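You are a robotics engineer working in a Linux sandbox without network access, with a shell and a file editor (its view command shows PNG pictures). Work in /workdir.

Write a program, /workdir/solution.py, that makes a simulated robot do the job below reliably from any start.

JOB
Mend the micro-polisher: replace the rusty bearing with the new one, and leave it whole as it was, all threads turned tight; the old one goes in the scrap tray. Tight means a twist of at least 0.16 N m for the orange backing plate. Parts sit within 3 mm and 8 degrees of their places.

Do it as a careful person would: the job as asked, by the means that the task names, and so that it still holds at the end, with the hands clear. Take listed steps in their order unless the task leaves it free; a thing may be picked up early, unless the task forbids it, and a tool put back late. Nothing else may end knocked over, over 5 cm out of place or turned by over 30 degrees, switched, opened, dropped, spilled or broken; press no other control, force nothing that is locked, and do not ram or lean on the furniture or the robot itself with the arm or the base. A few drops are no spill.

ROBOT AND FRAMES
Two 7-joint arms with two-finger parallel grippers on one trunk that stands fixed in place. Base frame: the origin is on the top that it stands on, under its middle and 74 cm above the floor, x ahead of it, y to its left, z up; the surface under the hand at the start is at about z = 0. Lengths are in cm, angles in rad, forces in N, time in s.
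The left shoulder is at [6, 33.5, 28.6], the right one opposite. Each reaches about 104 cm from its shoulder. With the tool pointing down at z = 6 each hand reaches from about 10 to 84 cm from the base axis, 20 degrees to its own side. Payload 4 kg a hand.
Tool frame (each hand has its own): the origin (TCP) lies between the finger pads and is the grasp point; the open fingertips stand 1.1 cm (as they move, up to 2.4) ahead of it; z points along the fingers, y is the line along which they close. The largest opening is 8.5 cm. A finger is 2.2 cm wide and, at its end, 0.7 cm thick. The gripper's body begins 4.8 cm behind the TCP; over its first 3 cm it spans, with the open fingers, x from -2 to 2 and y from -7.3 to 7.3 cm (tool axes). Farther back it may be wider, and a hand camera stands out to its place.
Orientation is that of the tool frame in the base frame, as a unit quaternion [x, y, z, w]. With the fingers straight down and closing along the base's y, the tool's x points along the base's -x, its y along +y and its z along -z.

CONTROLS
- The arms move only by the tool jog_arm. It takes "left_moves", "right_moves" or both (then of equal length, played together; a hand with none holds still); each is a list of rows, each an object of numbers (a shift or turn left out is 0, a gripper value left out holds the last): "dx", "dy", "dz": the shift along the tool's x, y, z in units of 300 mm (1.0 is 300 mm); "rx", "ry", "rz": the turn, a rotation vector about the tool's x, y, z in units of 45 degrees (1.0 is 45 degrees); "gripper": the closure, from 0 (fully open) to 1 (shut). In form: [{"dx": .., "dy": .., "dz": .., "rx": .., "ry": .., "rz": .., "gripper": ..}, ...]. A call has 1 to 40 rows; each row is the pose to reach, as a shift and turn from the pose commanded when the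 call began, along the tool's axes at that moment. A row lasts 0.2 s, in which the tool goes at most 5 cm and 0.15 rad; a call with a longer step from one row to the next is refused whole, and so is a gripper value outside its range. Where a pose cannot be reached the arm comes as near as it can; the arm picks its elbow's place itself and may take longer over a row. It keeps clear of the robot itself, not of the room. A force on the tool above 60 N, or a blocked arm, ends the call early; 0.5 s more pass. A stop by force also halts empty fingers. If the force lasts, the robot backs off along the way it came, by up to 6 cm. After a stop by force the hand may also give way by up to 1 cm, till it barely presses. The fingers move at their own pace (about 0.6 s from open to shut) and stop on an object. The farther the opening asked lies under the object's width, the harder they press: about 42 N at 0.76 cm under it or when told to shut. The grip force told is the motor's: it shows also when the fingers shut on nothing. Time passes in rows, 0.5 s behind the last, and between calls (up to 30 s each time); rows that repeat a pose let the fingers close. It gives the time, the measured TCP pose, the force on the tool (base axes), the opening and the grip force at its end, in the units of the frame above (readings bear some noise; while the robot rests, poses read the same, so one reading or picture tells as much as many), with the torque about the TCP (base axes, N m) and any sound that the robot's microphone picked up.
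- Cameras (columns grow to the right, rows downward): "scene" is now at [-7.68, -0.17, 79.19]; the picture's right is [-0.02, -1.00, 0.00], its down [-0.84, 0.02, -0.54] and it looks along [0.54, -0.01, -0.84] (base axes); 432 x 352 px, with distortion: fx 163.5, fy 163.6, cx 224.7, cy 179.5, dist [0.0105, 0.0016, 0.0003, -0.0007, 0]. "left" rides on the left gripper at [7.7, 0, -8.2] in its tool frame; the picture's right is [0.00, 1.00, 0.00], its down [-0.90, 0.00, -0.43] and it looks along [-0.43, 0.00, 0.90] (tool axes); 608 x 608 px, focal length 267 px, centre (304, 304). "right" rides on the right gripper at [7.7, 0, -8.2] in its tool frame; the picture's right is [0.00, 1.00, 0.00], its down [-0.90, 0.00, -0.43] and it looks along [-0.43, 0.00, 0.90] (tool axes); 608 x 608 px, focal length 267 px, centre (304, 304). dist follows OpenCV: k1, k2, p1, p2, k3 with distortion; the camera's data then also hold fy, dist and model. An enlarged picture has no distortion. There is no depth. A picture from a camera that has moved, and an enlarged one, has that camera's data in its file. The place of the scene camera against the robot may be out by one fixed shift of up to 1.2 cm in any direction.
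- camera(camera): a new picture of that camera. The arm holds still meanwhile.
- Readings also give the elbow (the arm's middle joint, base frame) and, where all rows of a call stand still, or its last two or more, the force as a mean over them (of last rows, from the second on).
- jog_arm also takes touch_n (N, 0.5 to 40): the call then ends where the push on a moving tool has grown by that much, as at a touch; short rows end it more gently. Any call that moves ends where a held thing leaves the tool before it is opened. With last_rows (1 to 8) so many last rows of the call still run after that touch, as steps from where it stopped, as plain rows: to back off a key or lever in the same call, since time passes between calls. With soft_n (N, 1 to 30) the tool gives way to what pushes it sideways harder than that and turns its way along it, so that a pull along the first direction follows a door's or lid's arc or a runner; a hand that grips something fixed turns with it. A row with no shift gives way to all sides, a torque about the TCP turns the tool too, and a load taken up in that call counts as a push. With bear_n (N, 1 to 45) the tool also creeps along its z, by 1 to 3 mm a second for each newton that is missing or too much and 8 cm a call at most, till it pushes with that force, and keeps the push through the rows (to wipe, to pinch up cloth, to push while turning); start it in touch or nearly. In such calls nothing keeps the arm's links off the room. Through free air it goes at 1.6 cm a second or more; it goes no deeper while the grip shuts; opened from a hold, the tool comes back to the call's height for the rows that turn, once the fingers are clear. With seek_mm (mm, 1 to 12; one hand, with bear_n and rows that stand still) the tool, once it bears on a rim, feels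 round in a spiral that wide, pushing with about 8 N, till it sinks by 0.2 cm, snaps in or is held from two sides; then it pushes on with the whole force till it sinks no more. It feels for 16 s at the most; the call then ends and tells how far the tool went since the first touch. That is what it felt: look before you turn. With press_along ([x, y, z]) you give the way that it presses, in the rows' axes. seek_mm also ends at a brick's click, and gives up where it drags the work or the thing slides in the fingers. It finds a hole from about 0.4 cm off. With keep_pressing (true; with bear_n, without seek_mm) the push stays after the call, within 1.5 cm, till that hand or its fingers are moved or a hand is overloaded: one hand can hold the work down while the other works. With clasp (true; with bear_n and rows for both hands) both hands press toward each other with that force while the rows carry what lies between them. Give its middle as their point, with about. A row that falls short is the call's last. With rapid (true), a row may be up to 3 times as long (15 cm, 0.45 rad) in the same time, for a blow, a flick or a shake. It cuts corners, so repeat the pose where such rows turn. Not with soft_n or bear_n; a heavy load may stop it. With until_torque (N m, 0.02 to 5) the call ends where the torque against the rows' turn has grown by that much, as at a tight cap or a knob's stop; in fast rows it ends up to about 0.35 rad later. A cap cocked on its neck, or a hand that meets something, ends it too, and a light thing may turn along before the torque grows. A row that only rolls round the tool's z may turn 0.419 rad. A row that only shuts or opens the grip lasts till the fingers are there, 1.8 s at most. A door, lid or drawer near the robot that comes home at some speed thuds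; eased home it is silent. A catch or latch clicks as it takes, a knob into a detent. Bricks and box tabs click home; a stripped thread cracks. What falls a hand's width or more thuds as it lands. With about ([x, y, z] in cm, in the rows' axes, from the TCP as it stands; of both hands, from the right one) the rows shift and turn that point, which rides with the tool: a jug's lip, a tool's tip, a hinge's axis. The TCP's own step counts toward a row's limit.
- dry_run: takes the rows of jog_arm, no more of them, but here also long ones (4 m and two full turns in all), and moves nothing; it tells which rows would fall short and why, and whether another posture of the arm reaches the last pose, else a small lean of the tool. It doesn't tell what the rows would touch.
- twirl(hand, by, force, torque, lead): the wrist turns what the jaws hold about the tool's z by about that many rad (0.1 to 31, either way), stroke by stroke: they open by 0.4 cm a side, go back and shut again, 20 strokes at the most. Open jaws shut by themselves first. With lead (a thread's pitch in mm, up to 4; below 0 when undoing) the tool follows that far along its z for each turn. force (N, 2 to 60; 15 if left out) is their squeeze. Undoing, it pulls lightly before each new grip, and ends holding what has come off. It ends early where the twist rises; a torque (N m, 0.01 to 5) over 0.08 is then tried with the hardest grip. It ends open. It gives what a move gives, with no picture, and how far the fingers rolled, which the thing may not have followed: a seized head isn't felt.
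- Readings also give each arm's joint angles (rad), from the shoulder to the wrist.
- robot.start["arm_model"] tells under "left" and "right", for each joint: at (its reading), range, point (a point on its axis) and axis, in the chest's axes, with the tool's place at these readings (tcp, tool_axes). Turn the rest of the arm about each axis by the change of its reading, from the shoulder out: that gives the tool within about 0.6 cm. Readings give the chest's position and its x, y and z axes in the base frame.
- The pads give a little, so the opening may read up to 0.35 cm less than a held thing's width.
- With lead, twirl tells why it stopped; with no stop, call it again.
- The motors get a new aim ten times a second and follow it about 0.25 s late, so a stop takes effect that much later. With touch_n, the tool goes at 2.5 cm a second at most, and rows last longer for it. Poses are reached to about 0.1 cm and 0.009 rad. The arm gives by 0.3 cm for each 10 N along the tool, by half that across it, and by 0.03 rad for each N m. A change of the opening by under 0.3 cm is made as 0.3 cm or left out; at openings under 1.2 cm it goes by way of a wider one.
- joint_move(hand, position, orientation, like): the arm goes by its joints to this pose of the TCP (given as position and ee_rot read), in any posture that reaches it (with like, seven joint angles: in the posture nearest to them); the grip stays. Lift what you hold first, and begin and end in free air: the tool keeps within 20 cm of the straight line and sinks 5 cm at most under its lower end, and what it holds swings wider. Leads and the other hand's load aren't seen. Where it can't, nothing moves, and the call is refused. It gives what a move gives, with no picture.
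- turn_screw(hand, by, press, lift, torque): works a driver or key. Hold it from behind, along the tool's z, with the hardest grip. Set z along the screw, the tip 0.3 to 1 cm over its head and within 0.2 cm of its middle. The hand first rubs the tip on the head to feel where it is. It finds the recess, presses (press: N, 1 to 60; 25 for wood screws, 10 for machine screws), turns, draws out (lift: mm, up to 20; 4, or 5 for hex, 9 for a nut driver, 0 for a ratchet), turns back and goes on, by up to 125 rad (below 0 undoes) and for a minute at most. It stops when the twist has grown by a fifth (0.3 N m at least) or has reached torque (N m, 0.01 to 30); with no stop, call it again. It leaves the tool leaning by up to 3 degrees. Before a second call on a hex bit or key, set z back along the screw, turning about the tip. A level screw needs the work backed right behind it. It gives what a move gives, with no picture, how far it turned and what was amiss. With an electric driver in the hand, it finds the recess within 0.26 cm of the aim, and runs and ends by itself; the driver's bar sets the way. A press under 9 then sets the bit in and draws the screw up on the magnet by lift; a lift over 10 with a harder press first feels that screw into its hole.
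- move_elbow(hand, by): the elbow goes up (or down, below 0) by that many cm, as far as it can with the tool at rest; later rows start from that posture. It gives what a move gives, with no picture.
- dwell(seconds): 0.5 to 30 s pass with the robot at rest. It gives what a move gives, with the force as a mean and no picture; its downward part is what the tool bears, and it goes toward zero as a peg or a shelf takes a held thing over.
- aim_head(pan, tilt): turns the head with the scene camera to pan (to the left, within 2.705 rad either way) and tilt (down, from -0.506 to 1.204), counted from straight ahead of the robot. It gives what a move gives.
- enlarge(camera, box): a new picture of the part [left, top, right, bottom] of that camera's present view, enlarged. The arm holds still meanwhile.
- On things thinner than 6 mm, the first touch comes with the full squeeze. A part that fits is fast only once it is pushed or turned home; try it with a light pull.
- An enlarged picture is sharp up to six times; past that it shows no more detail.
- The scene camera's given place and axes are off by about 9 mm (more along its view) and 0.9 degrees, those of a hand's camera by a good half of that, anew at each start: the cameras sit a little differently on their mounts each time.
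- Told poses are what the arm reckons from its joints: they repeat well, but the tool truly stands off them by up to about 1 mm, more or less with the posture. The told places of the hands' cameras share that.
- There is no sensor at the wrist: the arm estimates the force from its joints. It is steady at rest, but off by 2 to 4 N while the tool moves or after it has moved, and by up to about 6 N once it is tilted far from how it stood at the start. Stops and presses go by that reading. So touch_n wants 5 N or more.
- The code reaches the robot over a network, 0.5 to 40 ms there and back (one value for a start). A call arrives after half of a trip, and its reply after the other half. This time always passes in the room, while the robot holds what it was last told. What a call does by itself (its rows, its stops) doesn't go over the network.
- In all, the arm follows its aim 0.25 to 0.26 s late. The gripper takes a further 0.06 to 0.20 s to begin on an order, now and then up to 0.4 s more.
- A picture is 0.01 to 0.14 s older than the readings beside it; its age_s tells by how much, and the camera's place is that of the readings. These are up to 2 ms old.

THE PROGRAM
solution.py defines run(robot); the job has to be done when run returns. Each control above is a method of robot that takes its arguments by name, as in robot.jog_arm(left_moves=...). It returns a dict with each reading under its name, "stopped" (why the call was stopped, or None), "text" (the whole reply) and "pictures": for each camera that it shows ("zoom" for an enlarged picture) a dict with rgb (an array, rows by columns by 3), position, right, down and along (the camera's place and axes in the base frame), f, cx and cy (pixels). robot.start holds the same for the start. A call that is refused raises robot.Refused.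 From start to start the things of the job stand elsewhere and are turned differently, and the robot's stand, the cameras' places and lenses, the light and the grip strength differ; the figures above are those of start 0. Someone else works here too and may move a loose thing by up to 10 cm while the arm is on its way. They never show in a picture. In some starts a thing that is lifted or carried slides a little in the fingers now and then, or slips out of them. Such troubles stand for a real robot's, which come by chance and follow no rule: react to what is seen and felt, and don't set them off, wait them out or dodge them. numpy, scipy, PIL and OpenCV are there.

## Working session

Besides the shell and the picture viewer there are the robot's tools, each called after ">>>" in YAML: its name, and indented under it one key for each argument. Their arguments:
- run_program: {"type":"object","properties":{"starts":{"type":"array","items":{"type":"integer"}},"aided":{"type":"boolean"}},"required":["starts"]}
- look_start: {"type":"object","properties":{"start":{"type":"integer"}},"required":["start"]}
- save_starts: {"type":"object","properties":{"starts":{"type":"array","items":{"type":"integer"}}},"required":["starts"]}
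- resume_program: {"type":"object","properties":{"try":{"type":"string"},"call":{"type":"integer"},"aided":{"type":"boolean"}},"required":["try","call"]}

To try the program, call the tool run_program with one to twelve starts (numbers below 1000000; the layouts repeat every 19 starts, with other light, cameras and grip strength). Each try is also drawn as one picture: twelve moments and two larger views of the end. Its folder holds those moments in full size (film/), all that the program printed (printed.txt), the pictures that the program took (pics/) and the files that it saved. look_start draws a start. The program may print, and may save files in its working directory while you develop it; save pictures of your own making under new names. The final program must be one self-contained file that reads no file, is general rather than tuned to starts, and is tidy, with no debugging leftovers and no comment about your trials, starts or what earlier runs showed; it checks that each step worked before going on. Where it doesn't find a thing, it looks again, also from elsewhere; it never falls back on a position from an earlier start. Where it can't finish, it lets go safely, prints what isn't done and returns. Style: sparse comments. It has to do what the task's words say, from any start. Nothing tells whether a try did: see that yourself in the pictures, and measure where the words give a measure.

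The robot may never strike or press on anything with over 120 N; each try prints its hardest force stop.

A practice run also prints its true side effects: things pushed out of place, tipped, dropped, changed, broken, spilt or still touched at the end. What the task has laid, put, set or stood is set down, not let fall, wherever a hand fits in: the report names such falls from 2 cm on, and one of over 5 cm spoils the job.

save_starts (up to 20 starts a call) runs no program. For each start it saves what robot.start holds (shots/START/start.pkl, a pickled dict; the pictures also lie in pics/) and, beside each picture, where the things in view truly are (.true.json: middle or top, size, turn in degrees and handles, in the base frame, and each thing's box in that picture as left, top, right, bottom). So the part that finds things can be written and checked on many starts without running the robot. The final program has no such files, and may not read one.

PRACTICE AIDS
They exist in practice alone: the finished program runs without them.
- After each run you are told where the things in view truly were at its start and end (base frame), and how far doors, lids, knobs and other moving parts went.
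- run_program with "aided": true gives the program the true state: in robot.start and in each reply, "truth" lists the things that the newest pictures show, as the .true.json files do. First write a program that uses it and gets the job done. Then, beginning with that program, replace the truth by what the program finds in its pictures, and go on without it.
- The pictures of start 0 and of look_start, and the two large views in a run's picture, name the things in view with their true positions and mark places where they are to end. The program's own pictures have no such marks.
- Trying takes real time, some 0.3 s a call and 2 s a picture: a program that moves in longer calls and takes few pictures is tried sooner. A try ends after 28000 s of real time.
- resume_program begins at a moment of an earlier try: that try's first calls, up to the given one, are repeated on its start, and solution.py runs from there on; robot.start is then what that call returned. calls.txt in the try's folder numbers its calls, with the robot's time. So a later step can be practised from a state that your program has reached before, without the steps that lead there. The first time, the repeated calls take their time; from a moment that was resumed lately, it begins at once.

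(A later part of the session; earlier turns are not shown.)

```bash
cd /workdir && wc -l src/*.py && cat build.sh
```

```text
  298 src/a_core.py
  119 src/b_survey.py
  141 src/c_parts.py
  825 src/d_job.py
   42 src/z_dev.py
 1425 total
#!/bin/bash
cd /workdir
if [ "$1" = final ]; then cat src/a_core.py src/b_survey.py src/c_parts.py src/d_job.py | grep -v '#DEV' > solution.py
else cat src/a_core.py src/b_survey.py src/c_parts.py src/d_job.py src/z_dev.py $2 > solution.py; fi
python -m py_compile solution.py && wc -l solution.py
```

```bash
cd /workdir && cat src/d_job.py
```

```text
LOW = 3.6
TRAVEL = 20.0
SWING = 38.0
TRAY_FLOOR = 0.4
BARREL_RADIUS = 2.6
STRADDLE = 2.4
LIGHT, FIRM = 20.0, 42.0
LINKS = 11
POLE = [[-5.0, 0.0, z, 6.0] for z in range(0, 85, 6)]
BERTH = 4.0
OVERVIEWS = [(42, 18), (28, 16), (56, 14), (36, 30), (22, 8)]
HEADINGS = np.arange(24) * np.pi / 12
STROKE = 2.2
PITCH = 0.125
FAST = (PAD, PLATE, SEAL, OLD, NEW)
PUSH = {NEW: 44, SEAL: 42, PAD: 6}
PRESS = {NEW: 44, SEAL: 42, PAD: 30}


def hand_spheres(pos, rot, opening):
    half = opening / 2
    fingers = [(0, side * y, z, r) for y, z, r in ((half + 0.3, fingertip(opening) - 1.1, 1.1), (half + 1.2, -2.0, 1.6),
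                                                   (2.6 + 0.33 * opening, -6.3, 2.0)) for side in (-1, 1)]
    spheres = np.array(fingers + [(7.7, 0, -10, 3.2)] + [(0, 0, -z, 4.0) for z in (10, 15, 20, 25)])
    return np.c_[pos + rot.apply(spheres[:, :3]), spheres[:, 3]]


def link_spheres(shoulder, elbow, wrist):
    points = np.r_[np.linspace(shoulder, elbow, 8)[3:], np.linspace(elbow, wrist, 7)[1:]]
    return np.c_[points, np.full(len(points), 4.7)]


def gap(some, others):
    return (np.linalg.norm(some[:, None, :3] - others[:, :3], axis=2) - some[:, None, 3] - others[:, 3]).min()


def whole_arm(hand, joints, opening):
    tcp, tool, points = hand.arm.forward(joints)
    return np.r_[hand_spheres(tcp, Rot.from_matrix(tool), opening), link_spheres(*points[1:6:2])]


def wing_offset(part, yaw, heading):
    """From a part's axis to the point midway between the fingers that hold it."""
    across = unit(heading + np.pi / 2)
    return part.winged * np.sign(across @ unit(yaw)) * (WING - part.radius) / 2 * across


class Job:
    def __init__(self, robot):
        self.robot = robot
        self.hands = [Hand(robot, 'left'), Hand(robot, 'right')]
        self.holder, self.worker = self.hands
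        self.fitted = [TIP, OLD] + STACK[::-1]
        self.lying = {}
        self.table = self.anchor = None
        self.holding = self.tight = self.scrapped = False
        self.wing_in_hand = 0.0

    # Finding things and room

    def survey(self):
        views = [View(hand.first_picture, hand.camera_error) for hand in self.hands if not hand.calibrated]
        for hand in self.hands:
            hand.rise(HIGH)
        for count, (x, y) in enumerate(OVERVIEWS):
            for hand in self.hands:
                hand.swing(np.array([x, hand.arm.side * y, HIGH]), upright(-hand.arm.side * 0.3, 0.35))
            views += [hand.look() for hand in self.hands]
            if count:
                table = Table(views)
                found = [table.find(BODY, turns=True), table.find(SCRAP_TRAY), table.find(PARTS_TRAY)]
                log('survey', *found)  #DEV
                if min(score for _, _, score in found) > 0.55:
                    break
        else:
            if min(score for _, _, score in found) < 0.4:
                raise Trouble('the polisher or a tray was not found')
        (self.spindle, self.yaw, _), (self.scrap, _, _), (tray, _, _) = found
        if self.table is None:
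            self.table, self.lying[NEW] = table, tray
            table.map_room(self.spindle, self.yaw)
        for hand, view in zip(self.hands, views[-2:]):
            hand.wood = wood_colour(view)
            self.rest(hand)

    def fixtures(self, without=None):
        body = [[*(self.spindle - back * unit(self.yaw)), 3.0, 3.4] for back in np.linspace(0, 20.5, 9)]
        stack = [[*self.spindle, z, 2.7] for z in (7, 10, 13)]
        parts = [[*place, 0.8, part.extent] for part, place in self.lying.items()
                 if part is not without]
        return np.array(body + stack + parts)

    def clearance(self, hand, pos, heading, opening, obstacles):
        """The least gap round a hand and its arm at an upright pose; below 0 also where it cannot reach."""
        arm, wrist = hand.arm, pos + hand.arm.wrist * UP
        span = np.linalg.norm(wrist - arm.shoulder)
        spheres = np.r_[hand_spheres(pos, upright(heading), opening), link_spheres(arm.shoulder, arm.elbow(wrist), wrist)]
        other_base = [[*arm.shoulder[:2] * [1, -1], z, 8.5] for z in (6, 14, 22, 30)]
        return min(gap(spheres, np.r_[obstacles, POLE, other_base]), self.table.gap(spheres), span - 23.0,
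                   arm.upper + arm.fore - 1.5 - span, 10 * (2.6 - abs(wrap(heading - arm.azimuth(pos)))))

    def other_arm(self, hand):
        other = self.hands[hand is self.hands[0]]
        return whole_arm(other, other.joints, other.opening)

    def best_heading(self, hand, pos, opening, obstacles, headings=HEADINGS, liking=None):
        """The heading with the most room, and that room."""
        liked = hand.heading if liking is None else liking
        gaps = np.array([self.clearance(hand, pos, heading, opening, obstacles) for heading in headings])
        fingers = np.array([[pos[:2] + side * (opening / 2 + 0.5) * unit(heading + np.pi / 2) for side in (-1, 1)]
                            for heading in headings])
        bare = np.minimum(self.table.read(self.table.room, fingers).min(1), 1.5)
        best = np.argmax(np.minimum(gaps, 3.0) + 0.5 * bare - 0.2 * abs(wrap(np.array(headings) - liked)))
        return wrap(headings[best]), gaps[best]

    def parking(self, part, hands, blocked=()):
        """A bare spot near the spindle that the given hands can work at, and its cost."""
        places = GRID[::2, ::2].reshape(-1, 2)
        room = self.table.read(self.table.room, places)
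        fixtures = np.r_[self.fixtures(part), np.reshape(blocked, (-1, 4))]
        apart = (np.linalg.norm(places[:, None] - fixtures[:, :2], axis=2) - fixtures[:, 3]).min(1) - part.extent
        span = np.linalg.norm(places - hands[0].arm.shoulder[:2], axis=1)
        costs = (np.linalg.norm(places - self.spindle, axis=1) + 3 * np.maximum(6.5 + part.extent - room, 0)
                 + 4 * np.maximum(5 - apart, 0) + 3 * np.maximum(span - 60, 0))
        usable = (room > part.extent + 2.0) & (apart > 2.0) & (span > 27) & (span < 70)
        best, least, shunned = None, np.inf, self.holder_arm + [0, 0, 0, 1.5]
        for k in np.argsort(np.where(usable, costs, np.inf))[:usable.sum()]:
            if costs[k] > least:
                break
            gaps = []
            for hand in hands:
                obstacles = np.r_[fixtures, shunned if hand is self.worker else self.other_arm(hand)]
                gaps.append(self.clearance(hand, at(places[k], part.reach), self.liking(hand, places[k]),
                                           part.width + 2.0, obstacles))
            if self.worker in hands and min(gaps) > 0.8:
                gaps += [self.clearance(self.worker, at(on_way, TRAVEL), self.heading, part.width, shunned)
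                         for on_way in np.linspace(places[k], self.spindle, 4)[:3]]
            cost = costs[k] + 4 * max(3.0 - min(gaps), 0)
            if min(gaps) > 0.8 and cost < least:
                best, least = places[k], cost
        return best, least

    def liking(self, hand, place):
        return self.heading if hand is self.worker else hand.arm.azimuth(place)

    def hold_pose(self, lean, roll):
        """Fingertips astride the barrel's top, leaning toward the tail and rolled about the barrel's axis."""
        along = at(unit(self.yaw), 0)
        rolled = Rot.from_rotvec(roll * along)
        rot = rolled * upright(self.yaw + np.pi, -lean)
        axis = at(self.spindle, BARREL_RADIUS) - (12.4 - 9.4 * lean) * along
        touch = axis + rolled.apply(UP) * np.sqrt(BARREL_RADIUS ** 2 - STRADDLE ** 2 / 4)
        return touch - rot.apply([1.1, 0, fingertip(STRADDLE)]), rot

    def plan_hold(self):
        """Choose the holder's pose and the worker's heading; tells how much room they leave."""
        holder, worker, options = self.holder, self.worker, []
        for roll, lean in product((0.0, -0.25, 0.25, -0.5, 0.5), (0.45, 0.3, 0.15)):
            joints, miss = holder.arm.posture(*self.hold_pose(lean, roll))
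            spheres = whole_arm(holder, joints, STRADDLE)
            flaw = 30 * miss + 2 * abs(roll) + 3 * max(1.0 - self.table.gap(spheres), 0)
            options.append((flaw, (lean, roll), spheres))
            if flaw < 2 * abs(roll) + 0.5:
                break
        flaw, self.tilts, self.holder_arm = min(options, key=lambda option: option[0])
        pos, links = at(self.spindle, 9.0), self.holder_arm[LINKS:]
        headings = self.yaw + np.array([-1.57, -1.3, -1.05, 1.05, 1.3, 1.57])
        self.heading, room = self.best_heading(worker, pos, 4.6, links, headings, worker.arm.azimuth(pos))
        room = min(room, self.clearance(worker, at(self.spindle, TRAVEL), self.heading, 4.6, links))
        log('plan', holder.name, 'holds', self.tilts, 'flaw %.2f room %.1f' % (flaw, room), 'heading', self.heading)  #DEV
        return 3 * min(room, 3.0) + min(room, 8.0) - flaw

    def room_at(self, hand, place, holding=False):
        obstacles = np.r_[self.fixtures(NEW), self.holder_arm] if holding else self.fixtures(NEW)
        return self.best_heading(hand, at(place, 3.0), 5.0, obstacles)[1]

    def runner(self, place):
        """The hand for an errand while the polisher is not held: the worker, unless it lacks the room."""
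        return max((self.worker, self.holder), key=lambda hand: min(self.room_at(hand, place), 1.0))

    def plan(self, holder, worker):
        """Adopt a division of the work and tell how good it is."""
        self.holder, self.worker = holder, worker
        merit, lying = self.plan_hold(), dict(self.lying)
        relayed = [part for part, place in ((NEW, lying[NEW]), (OLD, self.scrap)) if self.room_at(worker, place, True) < 1.5]
        for part in relayed + STACK:
            place, cost = self.parking(part, [worker])
            merit -= 0.05 * min(cost, 150.0)
            if place is not None:
                self.lying[part] = place
        log('plan merit', merit, [part.name for part in relayed])  #DEV
        self.trial = dict(self.lying)  #DEV
        self.lying = lying
        return merit - 2 * len(relayed)

    def share_work(self):
        self.plan(*max([self.hands, self.hands[::-1]], key=lambda pair: self.plan(*pair)))

    # Getting about

    def rest(self, hand):
        """Draw a hand back; what it still holds is first lowered onto whatever lies beneath."""
        if hand.holds():
            hand.feel(at(hand.pos, hand.held.reach - 0.3), 0.5, 7)
            self.lying[hand.held] = hand.pos[:2]
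            hand.release(hand.held)
        hand.rise(SWING)
        hand.grip(OPEN)
        hand.swing(np.array([48.0, hand.arm.side * 35.0, 58.0]), upright(0.0, 0.9))

    def room_along(self, hand, stops):
        """The least gap on a way through upright poses, each a position and a heading."""
        other, azimuth, gaps = self.other_arm(hand), hand.arm.azimuth, []
        stops = [np.r_[pos, wrap(heading - azimuth(pos))] for pos, heading in [(hand.pos, hand.heading)] + stops]
        for start, end in zip(stops, stops[1:]):
            gaps += [self.clearance(hand, pose[:3], azimuth(pose) + pose[3], hand.opening, other)
                     for pose in np.linspace(start, end, 9)[1:]]
        return min(gaps)

    def travel(self, hand, place, heading):
        """Go to an upright pose above a place, by the way that keeps best clear of the other arm."""
        rot = upright(heading)
        goal = hand.arm.within_reach(at(place, TRAVEL), rot)
        hand.rise(TRAVEL)
        far = np.linalg.norm(hand.pos - goal) > 6
        if hand.pos[2] > TRAVEL + 5 or far and not self.holding and self.room_along(hand, [(goal, heading)]) < 1.0:
            hand.rise(SWING)
            hand.swing(at(place, SWING), rot)
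        elif far and self.holding:
            enough = min(self.clearance(hand, goal, heading, hand.opening, self.other_arm(hand)), BERTH)
            detours = [[]] + [[(at(self.spindle + ahead * unit(self.yaw), TRAVEL), self.heading)] for ahead in (0, 7, 14)]
            rooms = [min(self.room_along(hand, stops + [(goal, heading)]), enough) - 0.3 * k
                     for k, stops in enumerate(detours)]
            log('route', enough, np.array(rooms))  #DEV
            for pos, facing in detours[np.argmax(rooms)]:
                hand.move(pos, upright(facing), within=0.5)
        hand.move(goal, rot)

    def calibrate(self, hand):
        """Find the camera's mounting error, and the spindle, from several views of the pad; False if that fails."""
        seen = []
        facing = hand.arm.azimuth(self.spindle)
        centre = at(self.spindle, PAD.top)
        self.travel(hand, self.spindle, facing)
        for turn, back, side, height in ((0, 0, 0, 16), (-1.1, 0, 0, 5), (0, 5, 3, 8), (1.1, 0, 0, 5), (0, 0, -2, 5)):
            heading = facing + turn
            pos = centre + at(side * unit(heading + np.pi / 2) - back * unit(heading), height)
            hand.move(hand.arm.within_reach(pos, upright(heading)), upright(heading))
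            view = hand.look(centre, 5.0)
            sighting = locate(view, PAD, centre, 2.0, depth=0.8)
            log('cal', sighting, true('pad'))  #DEV
            if sighting.score < 0.3:
                break
            seen.append((view, sighting.pos))
        self.rest(hand)
        if len(seen) < 5:
            return False

        def misfit(unknown):
            rows, pad = [], at(unknown[6:], PAD.top)
            for view, pos in seen:
                corrected, distance = View(view.picture, unknown[:6]), np.linalg.norm(pos - view.pos)
                rows += [*(corrected.project(pad) - view.project(pos)) * distance / view.f / 0.04,
                         (np.linalg.norm(pad - corrected.pos) / distance - 1) / 0.006]
            return np.r_[rows, unknown[:3] / 0.4, unknown[3:6] / 0.008]

        fit = least_squares(misfit, np.r_[np.zeros(6), self.spindle], x_scale=[1, 1, 1, 0.03, 0.03, 0.03, 1, 1])
        log('calibrated', hand.name, fit.x[:3], fit.x[3:6] * 57.3, fit.x[6:], fit.fun)  #DEV
        if abs(fit.fun[:15]).max() > 4:
            return False
        hand.camera_error, self.spindle, hand.calibrated = fit.x[:6], fit.x[6:], True
        return True

    # Holding the polisher

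    def take_hold(self):
        """Set the holder's fingertips on the barrel; False unless the polisher is where it was seen."""
        holder = self.holder
        pos, rot = self.hold_pose(*self.tilts)
        holder.grip(STRADDLE)
        holder.swing(at(pos, SWING), rot)
        holder.move(at(pos, TRAVEL), rot)
        self.holding = True
        if holder.feel(pos + 1.4 * UP, 0.6, 12) and not holder.feel(pos - UP, 0.2, 7):
            if abs(holder.pos[2] - pos[2]) < 0.7 and self.bear_down(LIGHT) and self.find_spindle():
                self.anchor = self.spindle
                return True
        self.let_go()
        return False

    def bear_down(self, force):
        """Have the holder press straight down; False if it is not on the barrel."""
        holder = self.holder
        level = self.hold_pose(*self.tilts)[0][2]
< truncated lines 295-517 >
...  self.fetch(part)
            else:
                break
        raise Trouble(f'the {part.name} could not be brought to its place')

    def hand_over(self, hand, part):
        """Put a part where the worker can get at it while the polisher is held."""
        self.bring(hand, part, partial(self.park, hand, self.worker))
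        self.rest(hand)

    def fetch(self, part):
        """Leave the polisher to get a part that has strayed out of the worker's room."""
        self.let_go()
        try:
            self.hand_over(self.worker, part)
        except Trouble:
            self.rest(self.worker)
            self.hand_over(self.holder, part)
        self.keep_hold(LIGHT)

    # The spindle

    def measure_spindle(self, view, mark):
        """Take the spindle's place from its tip or from a part that sits on it; False if that is not seen."""
        seen = refine(view, mark, locate(view, mark, at(self.spindle, mark.top), 3.0, step=0.07), mark.top)
        log('mark', mark.name, seen)  #DEV
        if seen.score > 0.4:
            self.spindle = seen.pos[:2]
        return seen.score > 0.4

    def inspect(self, part, settled=False):
        """Measure the spindle afresh and find where on it the uppermost part sits; None if it is not there."""
        hand = self.worker
        mark = TIP if part.top <= TIP.top else part if settled else None
        for lift in (3.5, 6.0):
            hand.move(at(self.spindle, max(part.top, TIP.top) + lift))
            view = hand.look(at(self.spindle, max(part.top, 9.5)), 3.5)
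            if mark:
                self.measure_spindle(view, mark)
            tops = np.arange(part.top, max(part.seat, TIP.top) + part.height + 0.4, 0.8)
            seen = max((locate(view, part, at(self.spindle, top), 0.6, yaw=self.yaw, turn=0.3) for top in tops),
                       key=lambda sighting: sighting.score)
            if part is PAD:
                seen = refine(view, PAD, seen, PAD.top)
            else:
                ray = seen.pos - view.pos
                seen.pos = view.pos + ray * ((self.spindle - view.pos[:2]) @ ray[:2]) / (ray[:2] @ ray[:2])
            dev_seen('inspect', view, part, seen)  #DEV
            if seen.score > 0.33 and seen.pos[2] > part.top - 0.5:
                return seen
            top = at(self.spindle, max(part.seat, SHOULDER) + part.height)
            askew = max((locate(view, part, top, 0.7, depth=0.5, yaw=self.yaw, tilt=0.4, pivot=pivot)
                         for pivot in np.arange(4) * np.pi / 4), key=lambda sighting: sighting.score)
            dev_seen('askew', view, part, askew)  #DEV
            if askew.score > 0.36:
                return replace(askew, pos=at(askew.pos, top[2] + 0.35))
        return None

    def stroke_range(self):
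        """The heading from which a clockwise stroke has the most room."""
        hand, pos = self.worker, at(self.spindle, 14.0)
        starts = hand.arm.azimuth(pos) + STROKE / 2 + np.linspace(-0.9, 0.9, 7)
        room = [min(self.clearance(hand, pos, start - turn, 6.2, self.other_arm(hand))
                    for turn in np.linspace(0, STROKE, 9)) for start in starts]
        return starts[np.argmax(np.minimum(room, 3.0) - 0.1 * abs(starts - starts[3]))]

    def regrip(self, pos, heading):
        """Let the held part go where it sits on the spindle, and grip it again from another pose."""
        hand = self.worker
        hand.grip(hand.held.width + 1.3)
        hand.move(pos, upright(heading))
        hand.grip(0)
        return hand.holds()

    def unscrew(self, settled):
        hand = self.worker
        pos, start = at(self.spindle, PLATE.seat + PLATE.reach + 0.2), self.stroke_range() - STROKE
        hand.grip(6.6)
        hand.move(pos + 3.0 * UP, upright(start))
        if not (self.close_on(hand, PLATE, pos) and self.bear_down(FIRM)):
            return False
        for count in range(24):
            hand.turn(STROKE, 0.15, PITCH)
            if (count >= 11 or not settled) and hand.slide(hand.aim[0] + 1.4 * UP, stride=0.12, touch_n=7):
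                return hand.holds()
            if not (hand.holds() and self.regrip(pos, start)):
                break
        return False

    def pull_off(self, part, seen):
        """Draw a part off in short stages, so that a slip is noticed before the fingers drag the spindle.

        A bearing is twisted to and fro all the way, and gripped lower down once it is out of its pocket.
        """
        hand = self.worker
        level = part.seat if part is PAD else max(seen.pos[2] - part.height, part.seat)
        covered = max(part.seat + part.inset - 0.1 - level, 0)
        pos = at(self.spindle + wing_offset(part, seen.yaw, self.heading), level + fingertip(part.width) + 0.1 + covered)
        clear = max(TIP.top, part.seat) + part.reach + 1.5
        hand.grip(min(part.width + 1.6, OPEN))
        hand.move(at(pos, clear), upright(self.heading), within=0.12)
        if not self.close_on(hand, part, pos, squeeze=2.5):
            return False
        self.wing_in_hand = wrap(seen.yaw - self.heading)
        if part in FAST and not self.bear_down(FIRM):
            return False
        twist = max((-0.45, 0.45), key=lambda turn: self.clearance(hand, pos, self.heading + turn, part.width,
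                                                                   self.holder_arm[LINKS:]))
        stage = 1.2 if part in (OLD, NEW, SEAL) else 3.0
        while hand.holds() and hand.pos[2] < clear:
            height = hand.pos[2]
            binding = part in (OLD, NEW) and height < clear - 1.8
            if binding and covered and height > pos[2] + 1.2:
                self.regrip(at(pos, height - covered), self.heading)
                covered = 0
                continue
            finished = hand.wiggle(twist) if binding else hand.push(stage * UP, int(stage / 0.3))
            if not finished or hand.pos[2] < height + 0.05:
                return False
        return hand.holds()

    def draw_off(self, part, settled):
        """Get the uppermost part off the spindle and into the hand; False if it is not on the spindle."""
        hand = self.worker
        for _ in range(5):
            self.keep_hold(FIRM if part in FAST else LIGHT)
            self.travel(hand, self.spindle, self.heading)
            seen = self.inspect(part, settled)
            if seen is None:
                return False
            if part.winged and settled and abs(wrap(seen.yaw - self.yaw)) < 0.07:
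                self.yaw = seen.yaw
            if self.unscrew(settled) if part is PLATE else self.pull_off(part, seen):
                return True
            hand.release(part)
            hand.move(at(hand.pos, max(part.top, TIP.top) + 3.5))
            settled = False
        raise Trouble(f'the {part.name} does not come off')

    def take_off(self, part, settled=True):
        if not self.draw_off(part, settled):
            self.lying[part] = self.spindle
        self.fitted.remove(part)
        self.bring(self.worker, part, partial(self.lay_aside, self.worker))

    def present(self, part):
        """Hold the part up beside the spindle and measure both; gives the TCP's offset from its underside, or None."""
        hand, mark = self.worker, PLATE if part is PAD else TIP
        heading = self.yaw - self.wing_in_hand if part.winged else self.stroke_range() if part is PLATE else self.heading
        offset = at(wing_offset(part, self.yaw, heading), part.reach)
        for back in (1.0, 3.0):
            self.travel(hand, self.spindle + offset[:2] - (back + mark.radius) * unit(heading), heading)
            found = self.measure_spindle(hand.look(at(self.spindle, mark.top), mark.radius + 2.5), mark)
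            if found:
                break
        if not hand.holds():
            return None
        if not found or np.linalg.norm(self.spindle - self.anchor) > (0.6 if part.winged else 2.5):
            self.park(hand)
            self.find_anew()
            self.keep_hold(LIGHT)
            return None
        top = hand.pos - offset + part.height * UP
        view = hand.look(top, part.radius + 1.8)
        seen = locate(view, part, top, 0.8, depth=0.8, yaw=self.yaw, turn=0.2, tilt=0.25)
        dev_seen('held', view, part, seen)  #DEV
        log('offset', hand.pos - seen.pos + part.height * UP - offset, 'true', true(part.name) and hand.pos - true(part.name)[0] + part.height / 2 * UP - offset)  #DEV
        if part is PAD or seen.score < 0.3:
            return offset
        if not 0.25 < top[2] - seen.pos[2] < 0.6:  # one view tells depth poorly: believe only a plain slide
            seen.pos = view.onto(seen.pos, top[2])
        return hand.pos - seen.pos + part.height * UP

    def thread_on(self, part, over):
        """Lower the held part onto the spindle; False if its hole does not find the tip."""
        hand = self.worker
        hand.slide(over + (part.seat - 0.3) * UP, stride=0.2, touch_n=5)
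        log('rests at', hand.pos[2] - over[2])  #DEV
        for options in ({'bear_n': 24}, {'bear_n': 10, 'seek_mm': 4}):
            if part is not PAD and hand.pos[2] > over[2] + TIP.top - 0.3 and hand.holds() and self.bear_down(FIRM):
                hand.jog([STILL] * 6, **options)
                log('sought', options, hand.pos - over)  #DEV
        on_axis = np.linalg.norm(hand.pos[:2] - over[:2]) < 0.5
        return part is PAD or on_axis and hand.pos[2] < over[2] + TIP.top - 0.3

    def put_on(self, part, correction):
        hand = self.worker
        offset = self.present(part)
        if offset is None:
            return False
        over = at(self.spindle + correction, 0) + offset
        hand.move(over + (max(TIP.top, part.seat) + 1.2) * UP, within=0.08)
        if not hand.holds():
            return False
        if not self.thread_on(part, over) and hand.holds():
            hand.push(2.5 * UP, 8)
            if hand.holds():
                self.park(hand)
            return False
        if part is PLATE:
            self.tight = hand.holds() and self.screw_tight()
        elif hand.holds():
            hand.jog([STILL] * 15, bear_n=PUSH.get(part, 12))
            log('pressed to', hand.pos[2] - offset[2])  #DEV
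        hand.release(part)
        return True

    def press_home(self, part, top):
        """Press on the part's top with a fingertip on either side of the spindle."""
        hand, opening = self.worker, 2.2 if part is PAD else 1.5
        hand.move(at(self.spindle, top + fingertip(opening) + 1.2))
        hand.grip(opening)
        hand.slide(at(self.spindle, part.top + fingertip(opening) - 0.2), stride=0.2, touch_n=5)
        log('touches', hand.pos[2] - fingertip(opening))  #DEV
        for _ in range(5):
            height = hand.pos[2]
            hand.jog([STILL] * 12, bear_n=PRESS.get(part, 20))
            log('pressed', hand.pos[2] - fingertip(opening))  #DEV
            if hand.pos[2] < part.top + fingertip(opening) + 0.05 or hand.pos[2] > height - 0.05:
                break
        hand.push(1.5 * UP)
        hand.release(part)

    def tighten(self):
        """Add twist in small steps; True once the plate bears well over the torque that counts as tight."""
        hand = self.worker
        if self.bear_down(FIRM):
            for _ in range(12):
                hand.turn(-0.02, 0.02, 0.0)
                if abs(hand.twist) > 0.6:
                    return True
        return False

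    def screw_tight(self):
        """Turn the held plate on; True if it came tight, and only after the whole length of its thread."""
        hand = self.worker
        start, pos = hand.heading, at(self.spindle, PLATE.seat + PLATE.reach + 0.25)
        self.bear_down(FIRM)
        for count in range(24):
            options = {'bear_n': 6} if count < 3 else {}
            if not hand.turn(-STROKE, 0.15 if count < 9 else 0.1, PITCH, until_torque=0.45, **options) and self.tighten():
                return count >= 8
            if not (hand.holds() and self.regrip(pos, start)):
                break
        return False

    def fit(self, part):
        """Put a part on the spindle and see it seated; one that sits amiss comes off for another try."""
        correction = np.zeros(2)
        for leeway in (0.2, 0.22, 0.25, 0.3):
            if part in self.fitted:
                self.take_off(part, settled=False)
            self.bring(self.worker, part, partial(self.put_on, part, correction))
            seen = self.inspect(part, settled=part is PLATE and self.tight)
            for count in range(2):
                if seen and part is not PLATE and (seen.pos[2] > part.top + 0.2 or part in PRESS and not count):
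                    self.press_home(part, max(seen.pos[2], part.top))
                    seen = self.inspect(part)
            if seen is None:
                self.lying[part] = self.spindle
                continue
            self.fitted.append(part)
            miss = seen.pos[:2] - self.spindle
            seated = np.linalg.norm(miss) < leeway and seen.pos[2] < part.top + leeway
            if seated and abs(wrap(seen.yaw - self.yaw)) < 0.08 and (part is not PLATE or self.tight):
                return
            if part is PAD:
                correction = np.clip(correction - miss, -0.12, 0.12)
        raise Trouble(f'the {part.name} does not seat')

    def scrap_old(self):
        self.let_go()
        if not self.scrapped:
            hand = self.runner(self.scrap)
            if not hand.calibrated:
                self.calibrate(hand)
            self.bring(hand, OLD, partial(self.discard, hand))
            self.rest(hand)

    def steps(self):
        return ([('hold the polisher down', self.set_up)]
                + [(f'take off the {part.name}', partial(self.take_off, part)) for part in STACK + [OLD]]
                + [(f'fit the {part.name}', partial(self.fit, part)) for part in [NEW] + STACK[::-1]]
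                + [('leave the rusty bearing in the scrap tray, hands clear', self.scrap_old)])

    def give_up(self):
        """Set down what is held and draw both hands back."""
        for hand in (self.worker, self.holder):
            with suppress(Trouble, self.robot.Refused):
                if hand.holds() and (hand.pos[2] > TRAVEL - 1 or np.linalg.norm(hand.pos[:2] - self.spindle) > 2):
                    self.park(hand)
            with suppress(Trouble, self.robot.Refused):
                if not hand.holds() and (hand is self.worker or not self.holding):
                    hand.grip(min(hand.opening + 1.6, OPEN))
                self.rest(hand)


def run(robot):
    job = Job(robot)
    steps = job.steps()
    for index, (name, step) in enumerate(steps):
        try:
            log('===', name)  #DEV
            step()
        except (Trouble, robot.Refused) as trouble:
            log('TROUBLE', traceback.format_exc())  #DEV
            job.give_up()
            print(f'Stopped: {trouble}. Not done: ' + '; '.join(name for name, _ in steps[index:]) + '.')
            return
```

```bash
cd /workdir && sed -n 290,522p src/d_job.py
```

```text
    def bear_down(self, force):
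        """Have the holder press straight down; False if it is not on the barrel."""
        holder = self.holder
        level = self.hold_pose(*self.tilts)[0][2]
        holder.push(np.zeros(3), 1)
        for _ in range(6):
            excess = holder.force - force * UP
            if abs(excess).max() < 5 or abs(holder.pos[2] - level) > 0.8:
                break
            holder.push(np.clip(excess * [0.018, 0.018, 0.033], -1.0, 1.0))
        return holder.force[2] > force - 8 and abs(holder.pos[2] - level) < 0.8

    def find_spindle(self):
        self.travel(self.worker, self.spindle, self.heading)
        return self.inspect(self.fitted[-1], settled=True) is not None

    def find_anew(self):
        """Let the polisher go and measure how it lies now."""
        self.let_go()
        self.survey()
        self.plan_hold()
        self.find_spindle()
        self.rest(self.worker)

    def keep_hold(self, force):
        for _ in range(3):
            if (self.holding or self.take_hold()) and self.bear_down(force):
                return
            self.find_anew()
        raise Trouble('the polisher could not be held down')

    def let_go(self):
        self.rest(self.worker)
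        if self.holding:
            self.holder.push(4.0 * UP, 8)
            self.holding = False
        self.rest(self.holder)

    def set_up(self):
        for _ in range(4):
            self.survey()
            self.share_work()
            if not self.calibrate(self.worker):
                continue
            if self.room_at(self.worker, self.lying[NEW], True) < 1.5:
                hand = self.runner(self.lying[NEW])
                if not (hand.calibrated or self.calibrate(hand)):
                    continue
                self.hand_over(hand, NEW)
            if self.take_hold():
                return
        raise Trouble('the polisher could not be held down')

    # Loose parts

    def search(self, hand, part):
        """Places where a part may lie: its last one, then the best matches in views from around there."""
        last = self.lying[part]
        yield last
        tried = []
        for offset in [np.zeros(2)] * 2 + [reach * unit(k * np.pi / 2 + reach) for reach in (10, 20) for k in range(4)]:
            over = at(last + offset, TRAVEL)
            liking = hand.heading + (2.0 if tried and not offset.any() else 0.0)
            heading, room = self.best_heading(hand, over, hand.opening, self.other_arm(hand), liking=liking)
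            if room < 0.5:
                continue
            self.travel(hand, over[:2], heading)
            centre = at(over, part.height)
            view = hand.look(centre, 14.0)
            known = [place for other, place in self.lying.items() if other is not part]
            for _ in range(2):
                seen = locate(view, part, centre, 13.0, step=0.13,
                              favour=colour_favour(view, part, hand.wood, known + tried))
                dev_seen('search', view, part, seen)  #DEV
                tried.append(seen.pos[:2])
                if seen.score > 0.3:
                    yield seen.pos[:2]

    def sight(self, hand, part, place):
        """A close look for a part that stands on the top or in a tray; None if it is not there."""
        view = hand.look(at(place, part.height), part.radius + 3.0)
        seen = locate(view, part, at(place, part.height), 2.2, turn=np.pi, favour=colour_favour(view, part, hand.wood))
        around = at(seen.pos, TRAY_FLOOR) + arc(part.extent + 1.4, 0, 0, np.pi, 36)[:, :3]
        masks = colour_masks(view, hand.wood)
        floor = TRAY_FLOOR if view.sample(masks['teal'] + masks['red'], around[None]).mean() > 0.6 else 0.0
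        seen = refine(view, part, seen, floor + part.height)
        dev_seen('sight', view, part, seen)  #DEV
        return seen if seen.score > 0.4 else None

    def grasp_heading(self, hand, part, place, yaw=None):
        headings = HEADINGS
        if yaw is not None and part.winged:
            headings = [yaw + turn for turn in wrap(self.heading - self.yaw) + HEADINGS if abs(np.sin(turn)) > 0.85
                        and self.clearance(self.worker, at(self.spindle, 11.0), self.yaw + turn, 4.6,
                                           self.holder_arm[LINKS:]) > 0] or [yaw + self.heading - self.yaw]
        obstacles = np.r_[self.fixtures(part), self.other_arm(hand)]
        return self.best_heading(hand, at(place, 2.8), part.width + 2.0, obstacles, headings, self.liking(hand, place))

    def pick(self, hand, part):
        """Take a loose part off the top or out of its tray; False if it is not found within reach."""
        for _ in range(6):
            hand.grip(min(part.width + 2.0, OPEN))
            for place in self.search(hand, part):
                heading, room = self.grasp_heading(hand, part, place)
                if room < -1.0:
                    continue
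                self.travel(hand, place, heading)
                hand.move(at(place, part.height + 6.0))
                seen = self.sight(hand, part, place)
                if seen:
                    break
            else:
                return False
            place = self.lying[part] = seen.pos[:2]
            heading, _ = self.grasp_heading(hand, part, place, seen.yaw)
            pos = at(place + wing_offset(part, seen.yaw, heading), seen.pos[2] - part.height + part.reach)
            hand.move(at(pos, part.height + 6.0), upright(heading), within=0.12)
            if self.close_on(hand, part, pos):
                self.wing_in_hand = wrap(seen.yaw - heading)
                hand.slide(pos + 3.0 * UP, stride=0.7)
                if hand.holds():
                    return True
            hand.release(part)
            hand.rise(part.height + 6.0)
        return False

    def close_on(self, hand, part, pos, squeeze=4.0):
        if not hand.feel(pos + 0.1 * UP, 0.5, 9) and hand.pos[2] > pos[2] + 0.3:
            return False
        hand.slide(pos)
        hand.grip(squeeze if part is PAD else 0)
        hand.held, hand.dropped = part, None
        return hand.holds()

    def set_down(self, hand, part, place, floor=0.0):
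        """Lower the held part till it touches and let it go; False if it is lost or something is in the way."""
        level = floor + part.reach
        hand.move(at(place, level + LOW))
        if hand.holds() and hand.feel(at(place, level + 1.0), 0.5, 9):
            hand.slide(at(place, level - 0.45), stride=0.15, touch_n=5)
        if not hand.holds():
            return False
        if hand.pos[2] > level + 1.2:
            hand.rise(TRAVEL)
            return False
        self.lying[part] = place - wing_offset(part, hand.heading + self.wing_in_hand, hand.heading)
        hand.release(part)
        hand.rise(level + LOW)
        return True

    def park(self, hand, taker=None):
        """Put the held part on a bare spot that its next taker can reach; False if it slips out on the way."""
        part, blocked = hand.held, []
        for _ in range(4):
            place, _ = self.parking(part, [hand] if taker in (None, hand) else [taker, hand], blocked)
            if place is None:
                break
            with suppress(Trouble):
                self.travel(hand, place, self.liking(hand, place))
                if hand.holds() and self.set_down(hand, part, place):
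                    return True
            if not hand.holds():
                return False
            blocked.append([*place, 1.0, 4.0])
        raise Trouble(f'there is no room to put the {part.name} down')

    def beside_scrap(self, hand, heading, obstacles):
        """The nearest free place next to the scrap tray from which the camera sees it."""
        sides = [self.scrap - reach * unit(heading + turn) for reach in (9.5, 12.0) for turn in np.linspace(-1.8, 1.8, 9)]
        free = [side for side in sides if all(
            self.clearance(hand, at(place, TRAY_FLOOR + OLD.reach + LOW), heading, OLD.width, obstacles) > 1.0
            for place in np.linspace(side, self.scrap, 4)[:3])]
        return min(free, key=lambda side: np.linalg.norm(side - hand.pos[:2]) + np.linalg.norm(side - self.scrap),
                   default=self.scrap)

    def discard(self, hand):
        """Carry the held old bearing low over the scrap tray's rim, set it down and see that it is there."""
        for _ in range(4):
            obstacles = np.r_[self.fixtures(), self.other_arm(hand)]
            heading, room = self.best_heading(hand, at(self.scrap, 3.0), 4.6, obstacles)
            if room < (1.5 if self.holding else -1.0) or not hand.holds():
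                break
            side = self.beside_scrap(hand, heading, obstacles)
            self.travel(hand, side, heading)
            place, _, score = Table([hand.look()]).find(SCRAP_TRAY)
            log('scrap', side, place, score, true('scrap'))  #DEV
            if score < 0.4 or not hand.holds():
                break
            moved, self.scrap = np.linalg.norm(place - self.scrap), place
            if moved > 2.0:
                continue
            hand.move(at(side, TRAY_FLOOR + OLD.reach + LOW))
            if hand.holds() and self.set_down(hand, OLD, place, TRAY_FLOOR):
                hand.rise(OLD.height + 6.0)
                seen = self.sight(hand, OLD, place)
                self.scrapped = seen is not None and seen.pos[2] > OLD.height + TRAY_FLOOR / 2
                break
        return self.scrapped

    def lay_aside(self, hand):
        if hand.held is not OLD:
            return self.park(hand)
        with suppress(Trouble):
            self.discard(hand)
        return self.scrapped or OLD in self.lying or hand.holds() and self.park(hand, self.runner(self.scrap))

    def take(self, hand, part):
        """Get a part that is not fitted into the hand, even if it has fallen back onto the spindle."""
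        nearby = self.holding and np.linalg.norm(self.lying[part] - self.spindle) < 4.0
        if not (nearby and self.draw_off(part, settled=False)):
            with suppress(Trouble):
                self.pick(hand, part)
        if hand.holds():
            del self.lying[part]
        return hand.holds()

    def bring(self, hand, part, deliver):
        """Deliver a part, picking it up first, and again whenever it gets lost on the way."""
        for _ in range(8):
            if not hand.holds():
                self.lying.setdefault(part, (hand.pos if hand.dropped is None else hand.dropped)[:2])
                log('take', part.name, self.lying[part])  #DEV
            if hand.holds() or self.take(hand, part):
                if deliver():
                    return
            elif self.holding:
                self.fetch(part)
            else:
                break
        raise Trouble(f'the {part.name} could not be brought to its place')

    def hand_over(self, hand, part):
```

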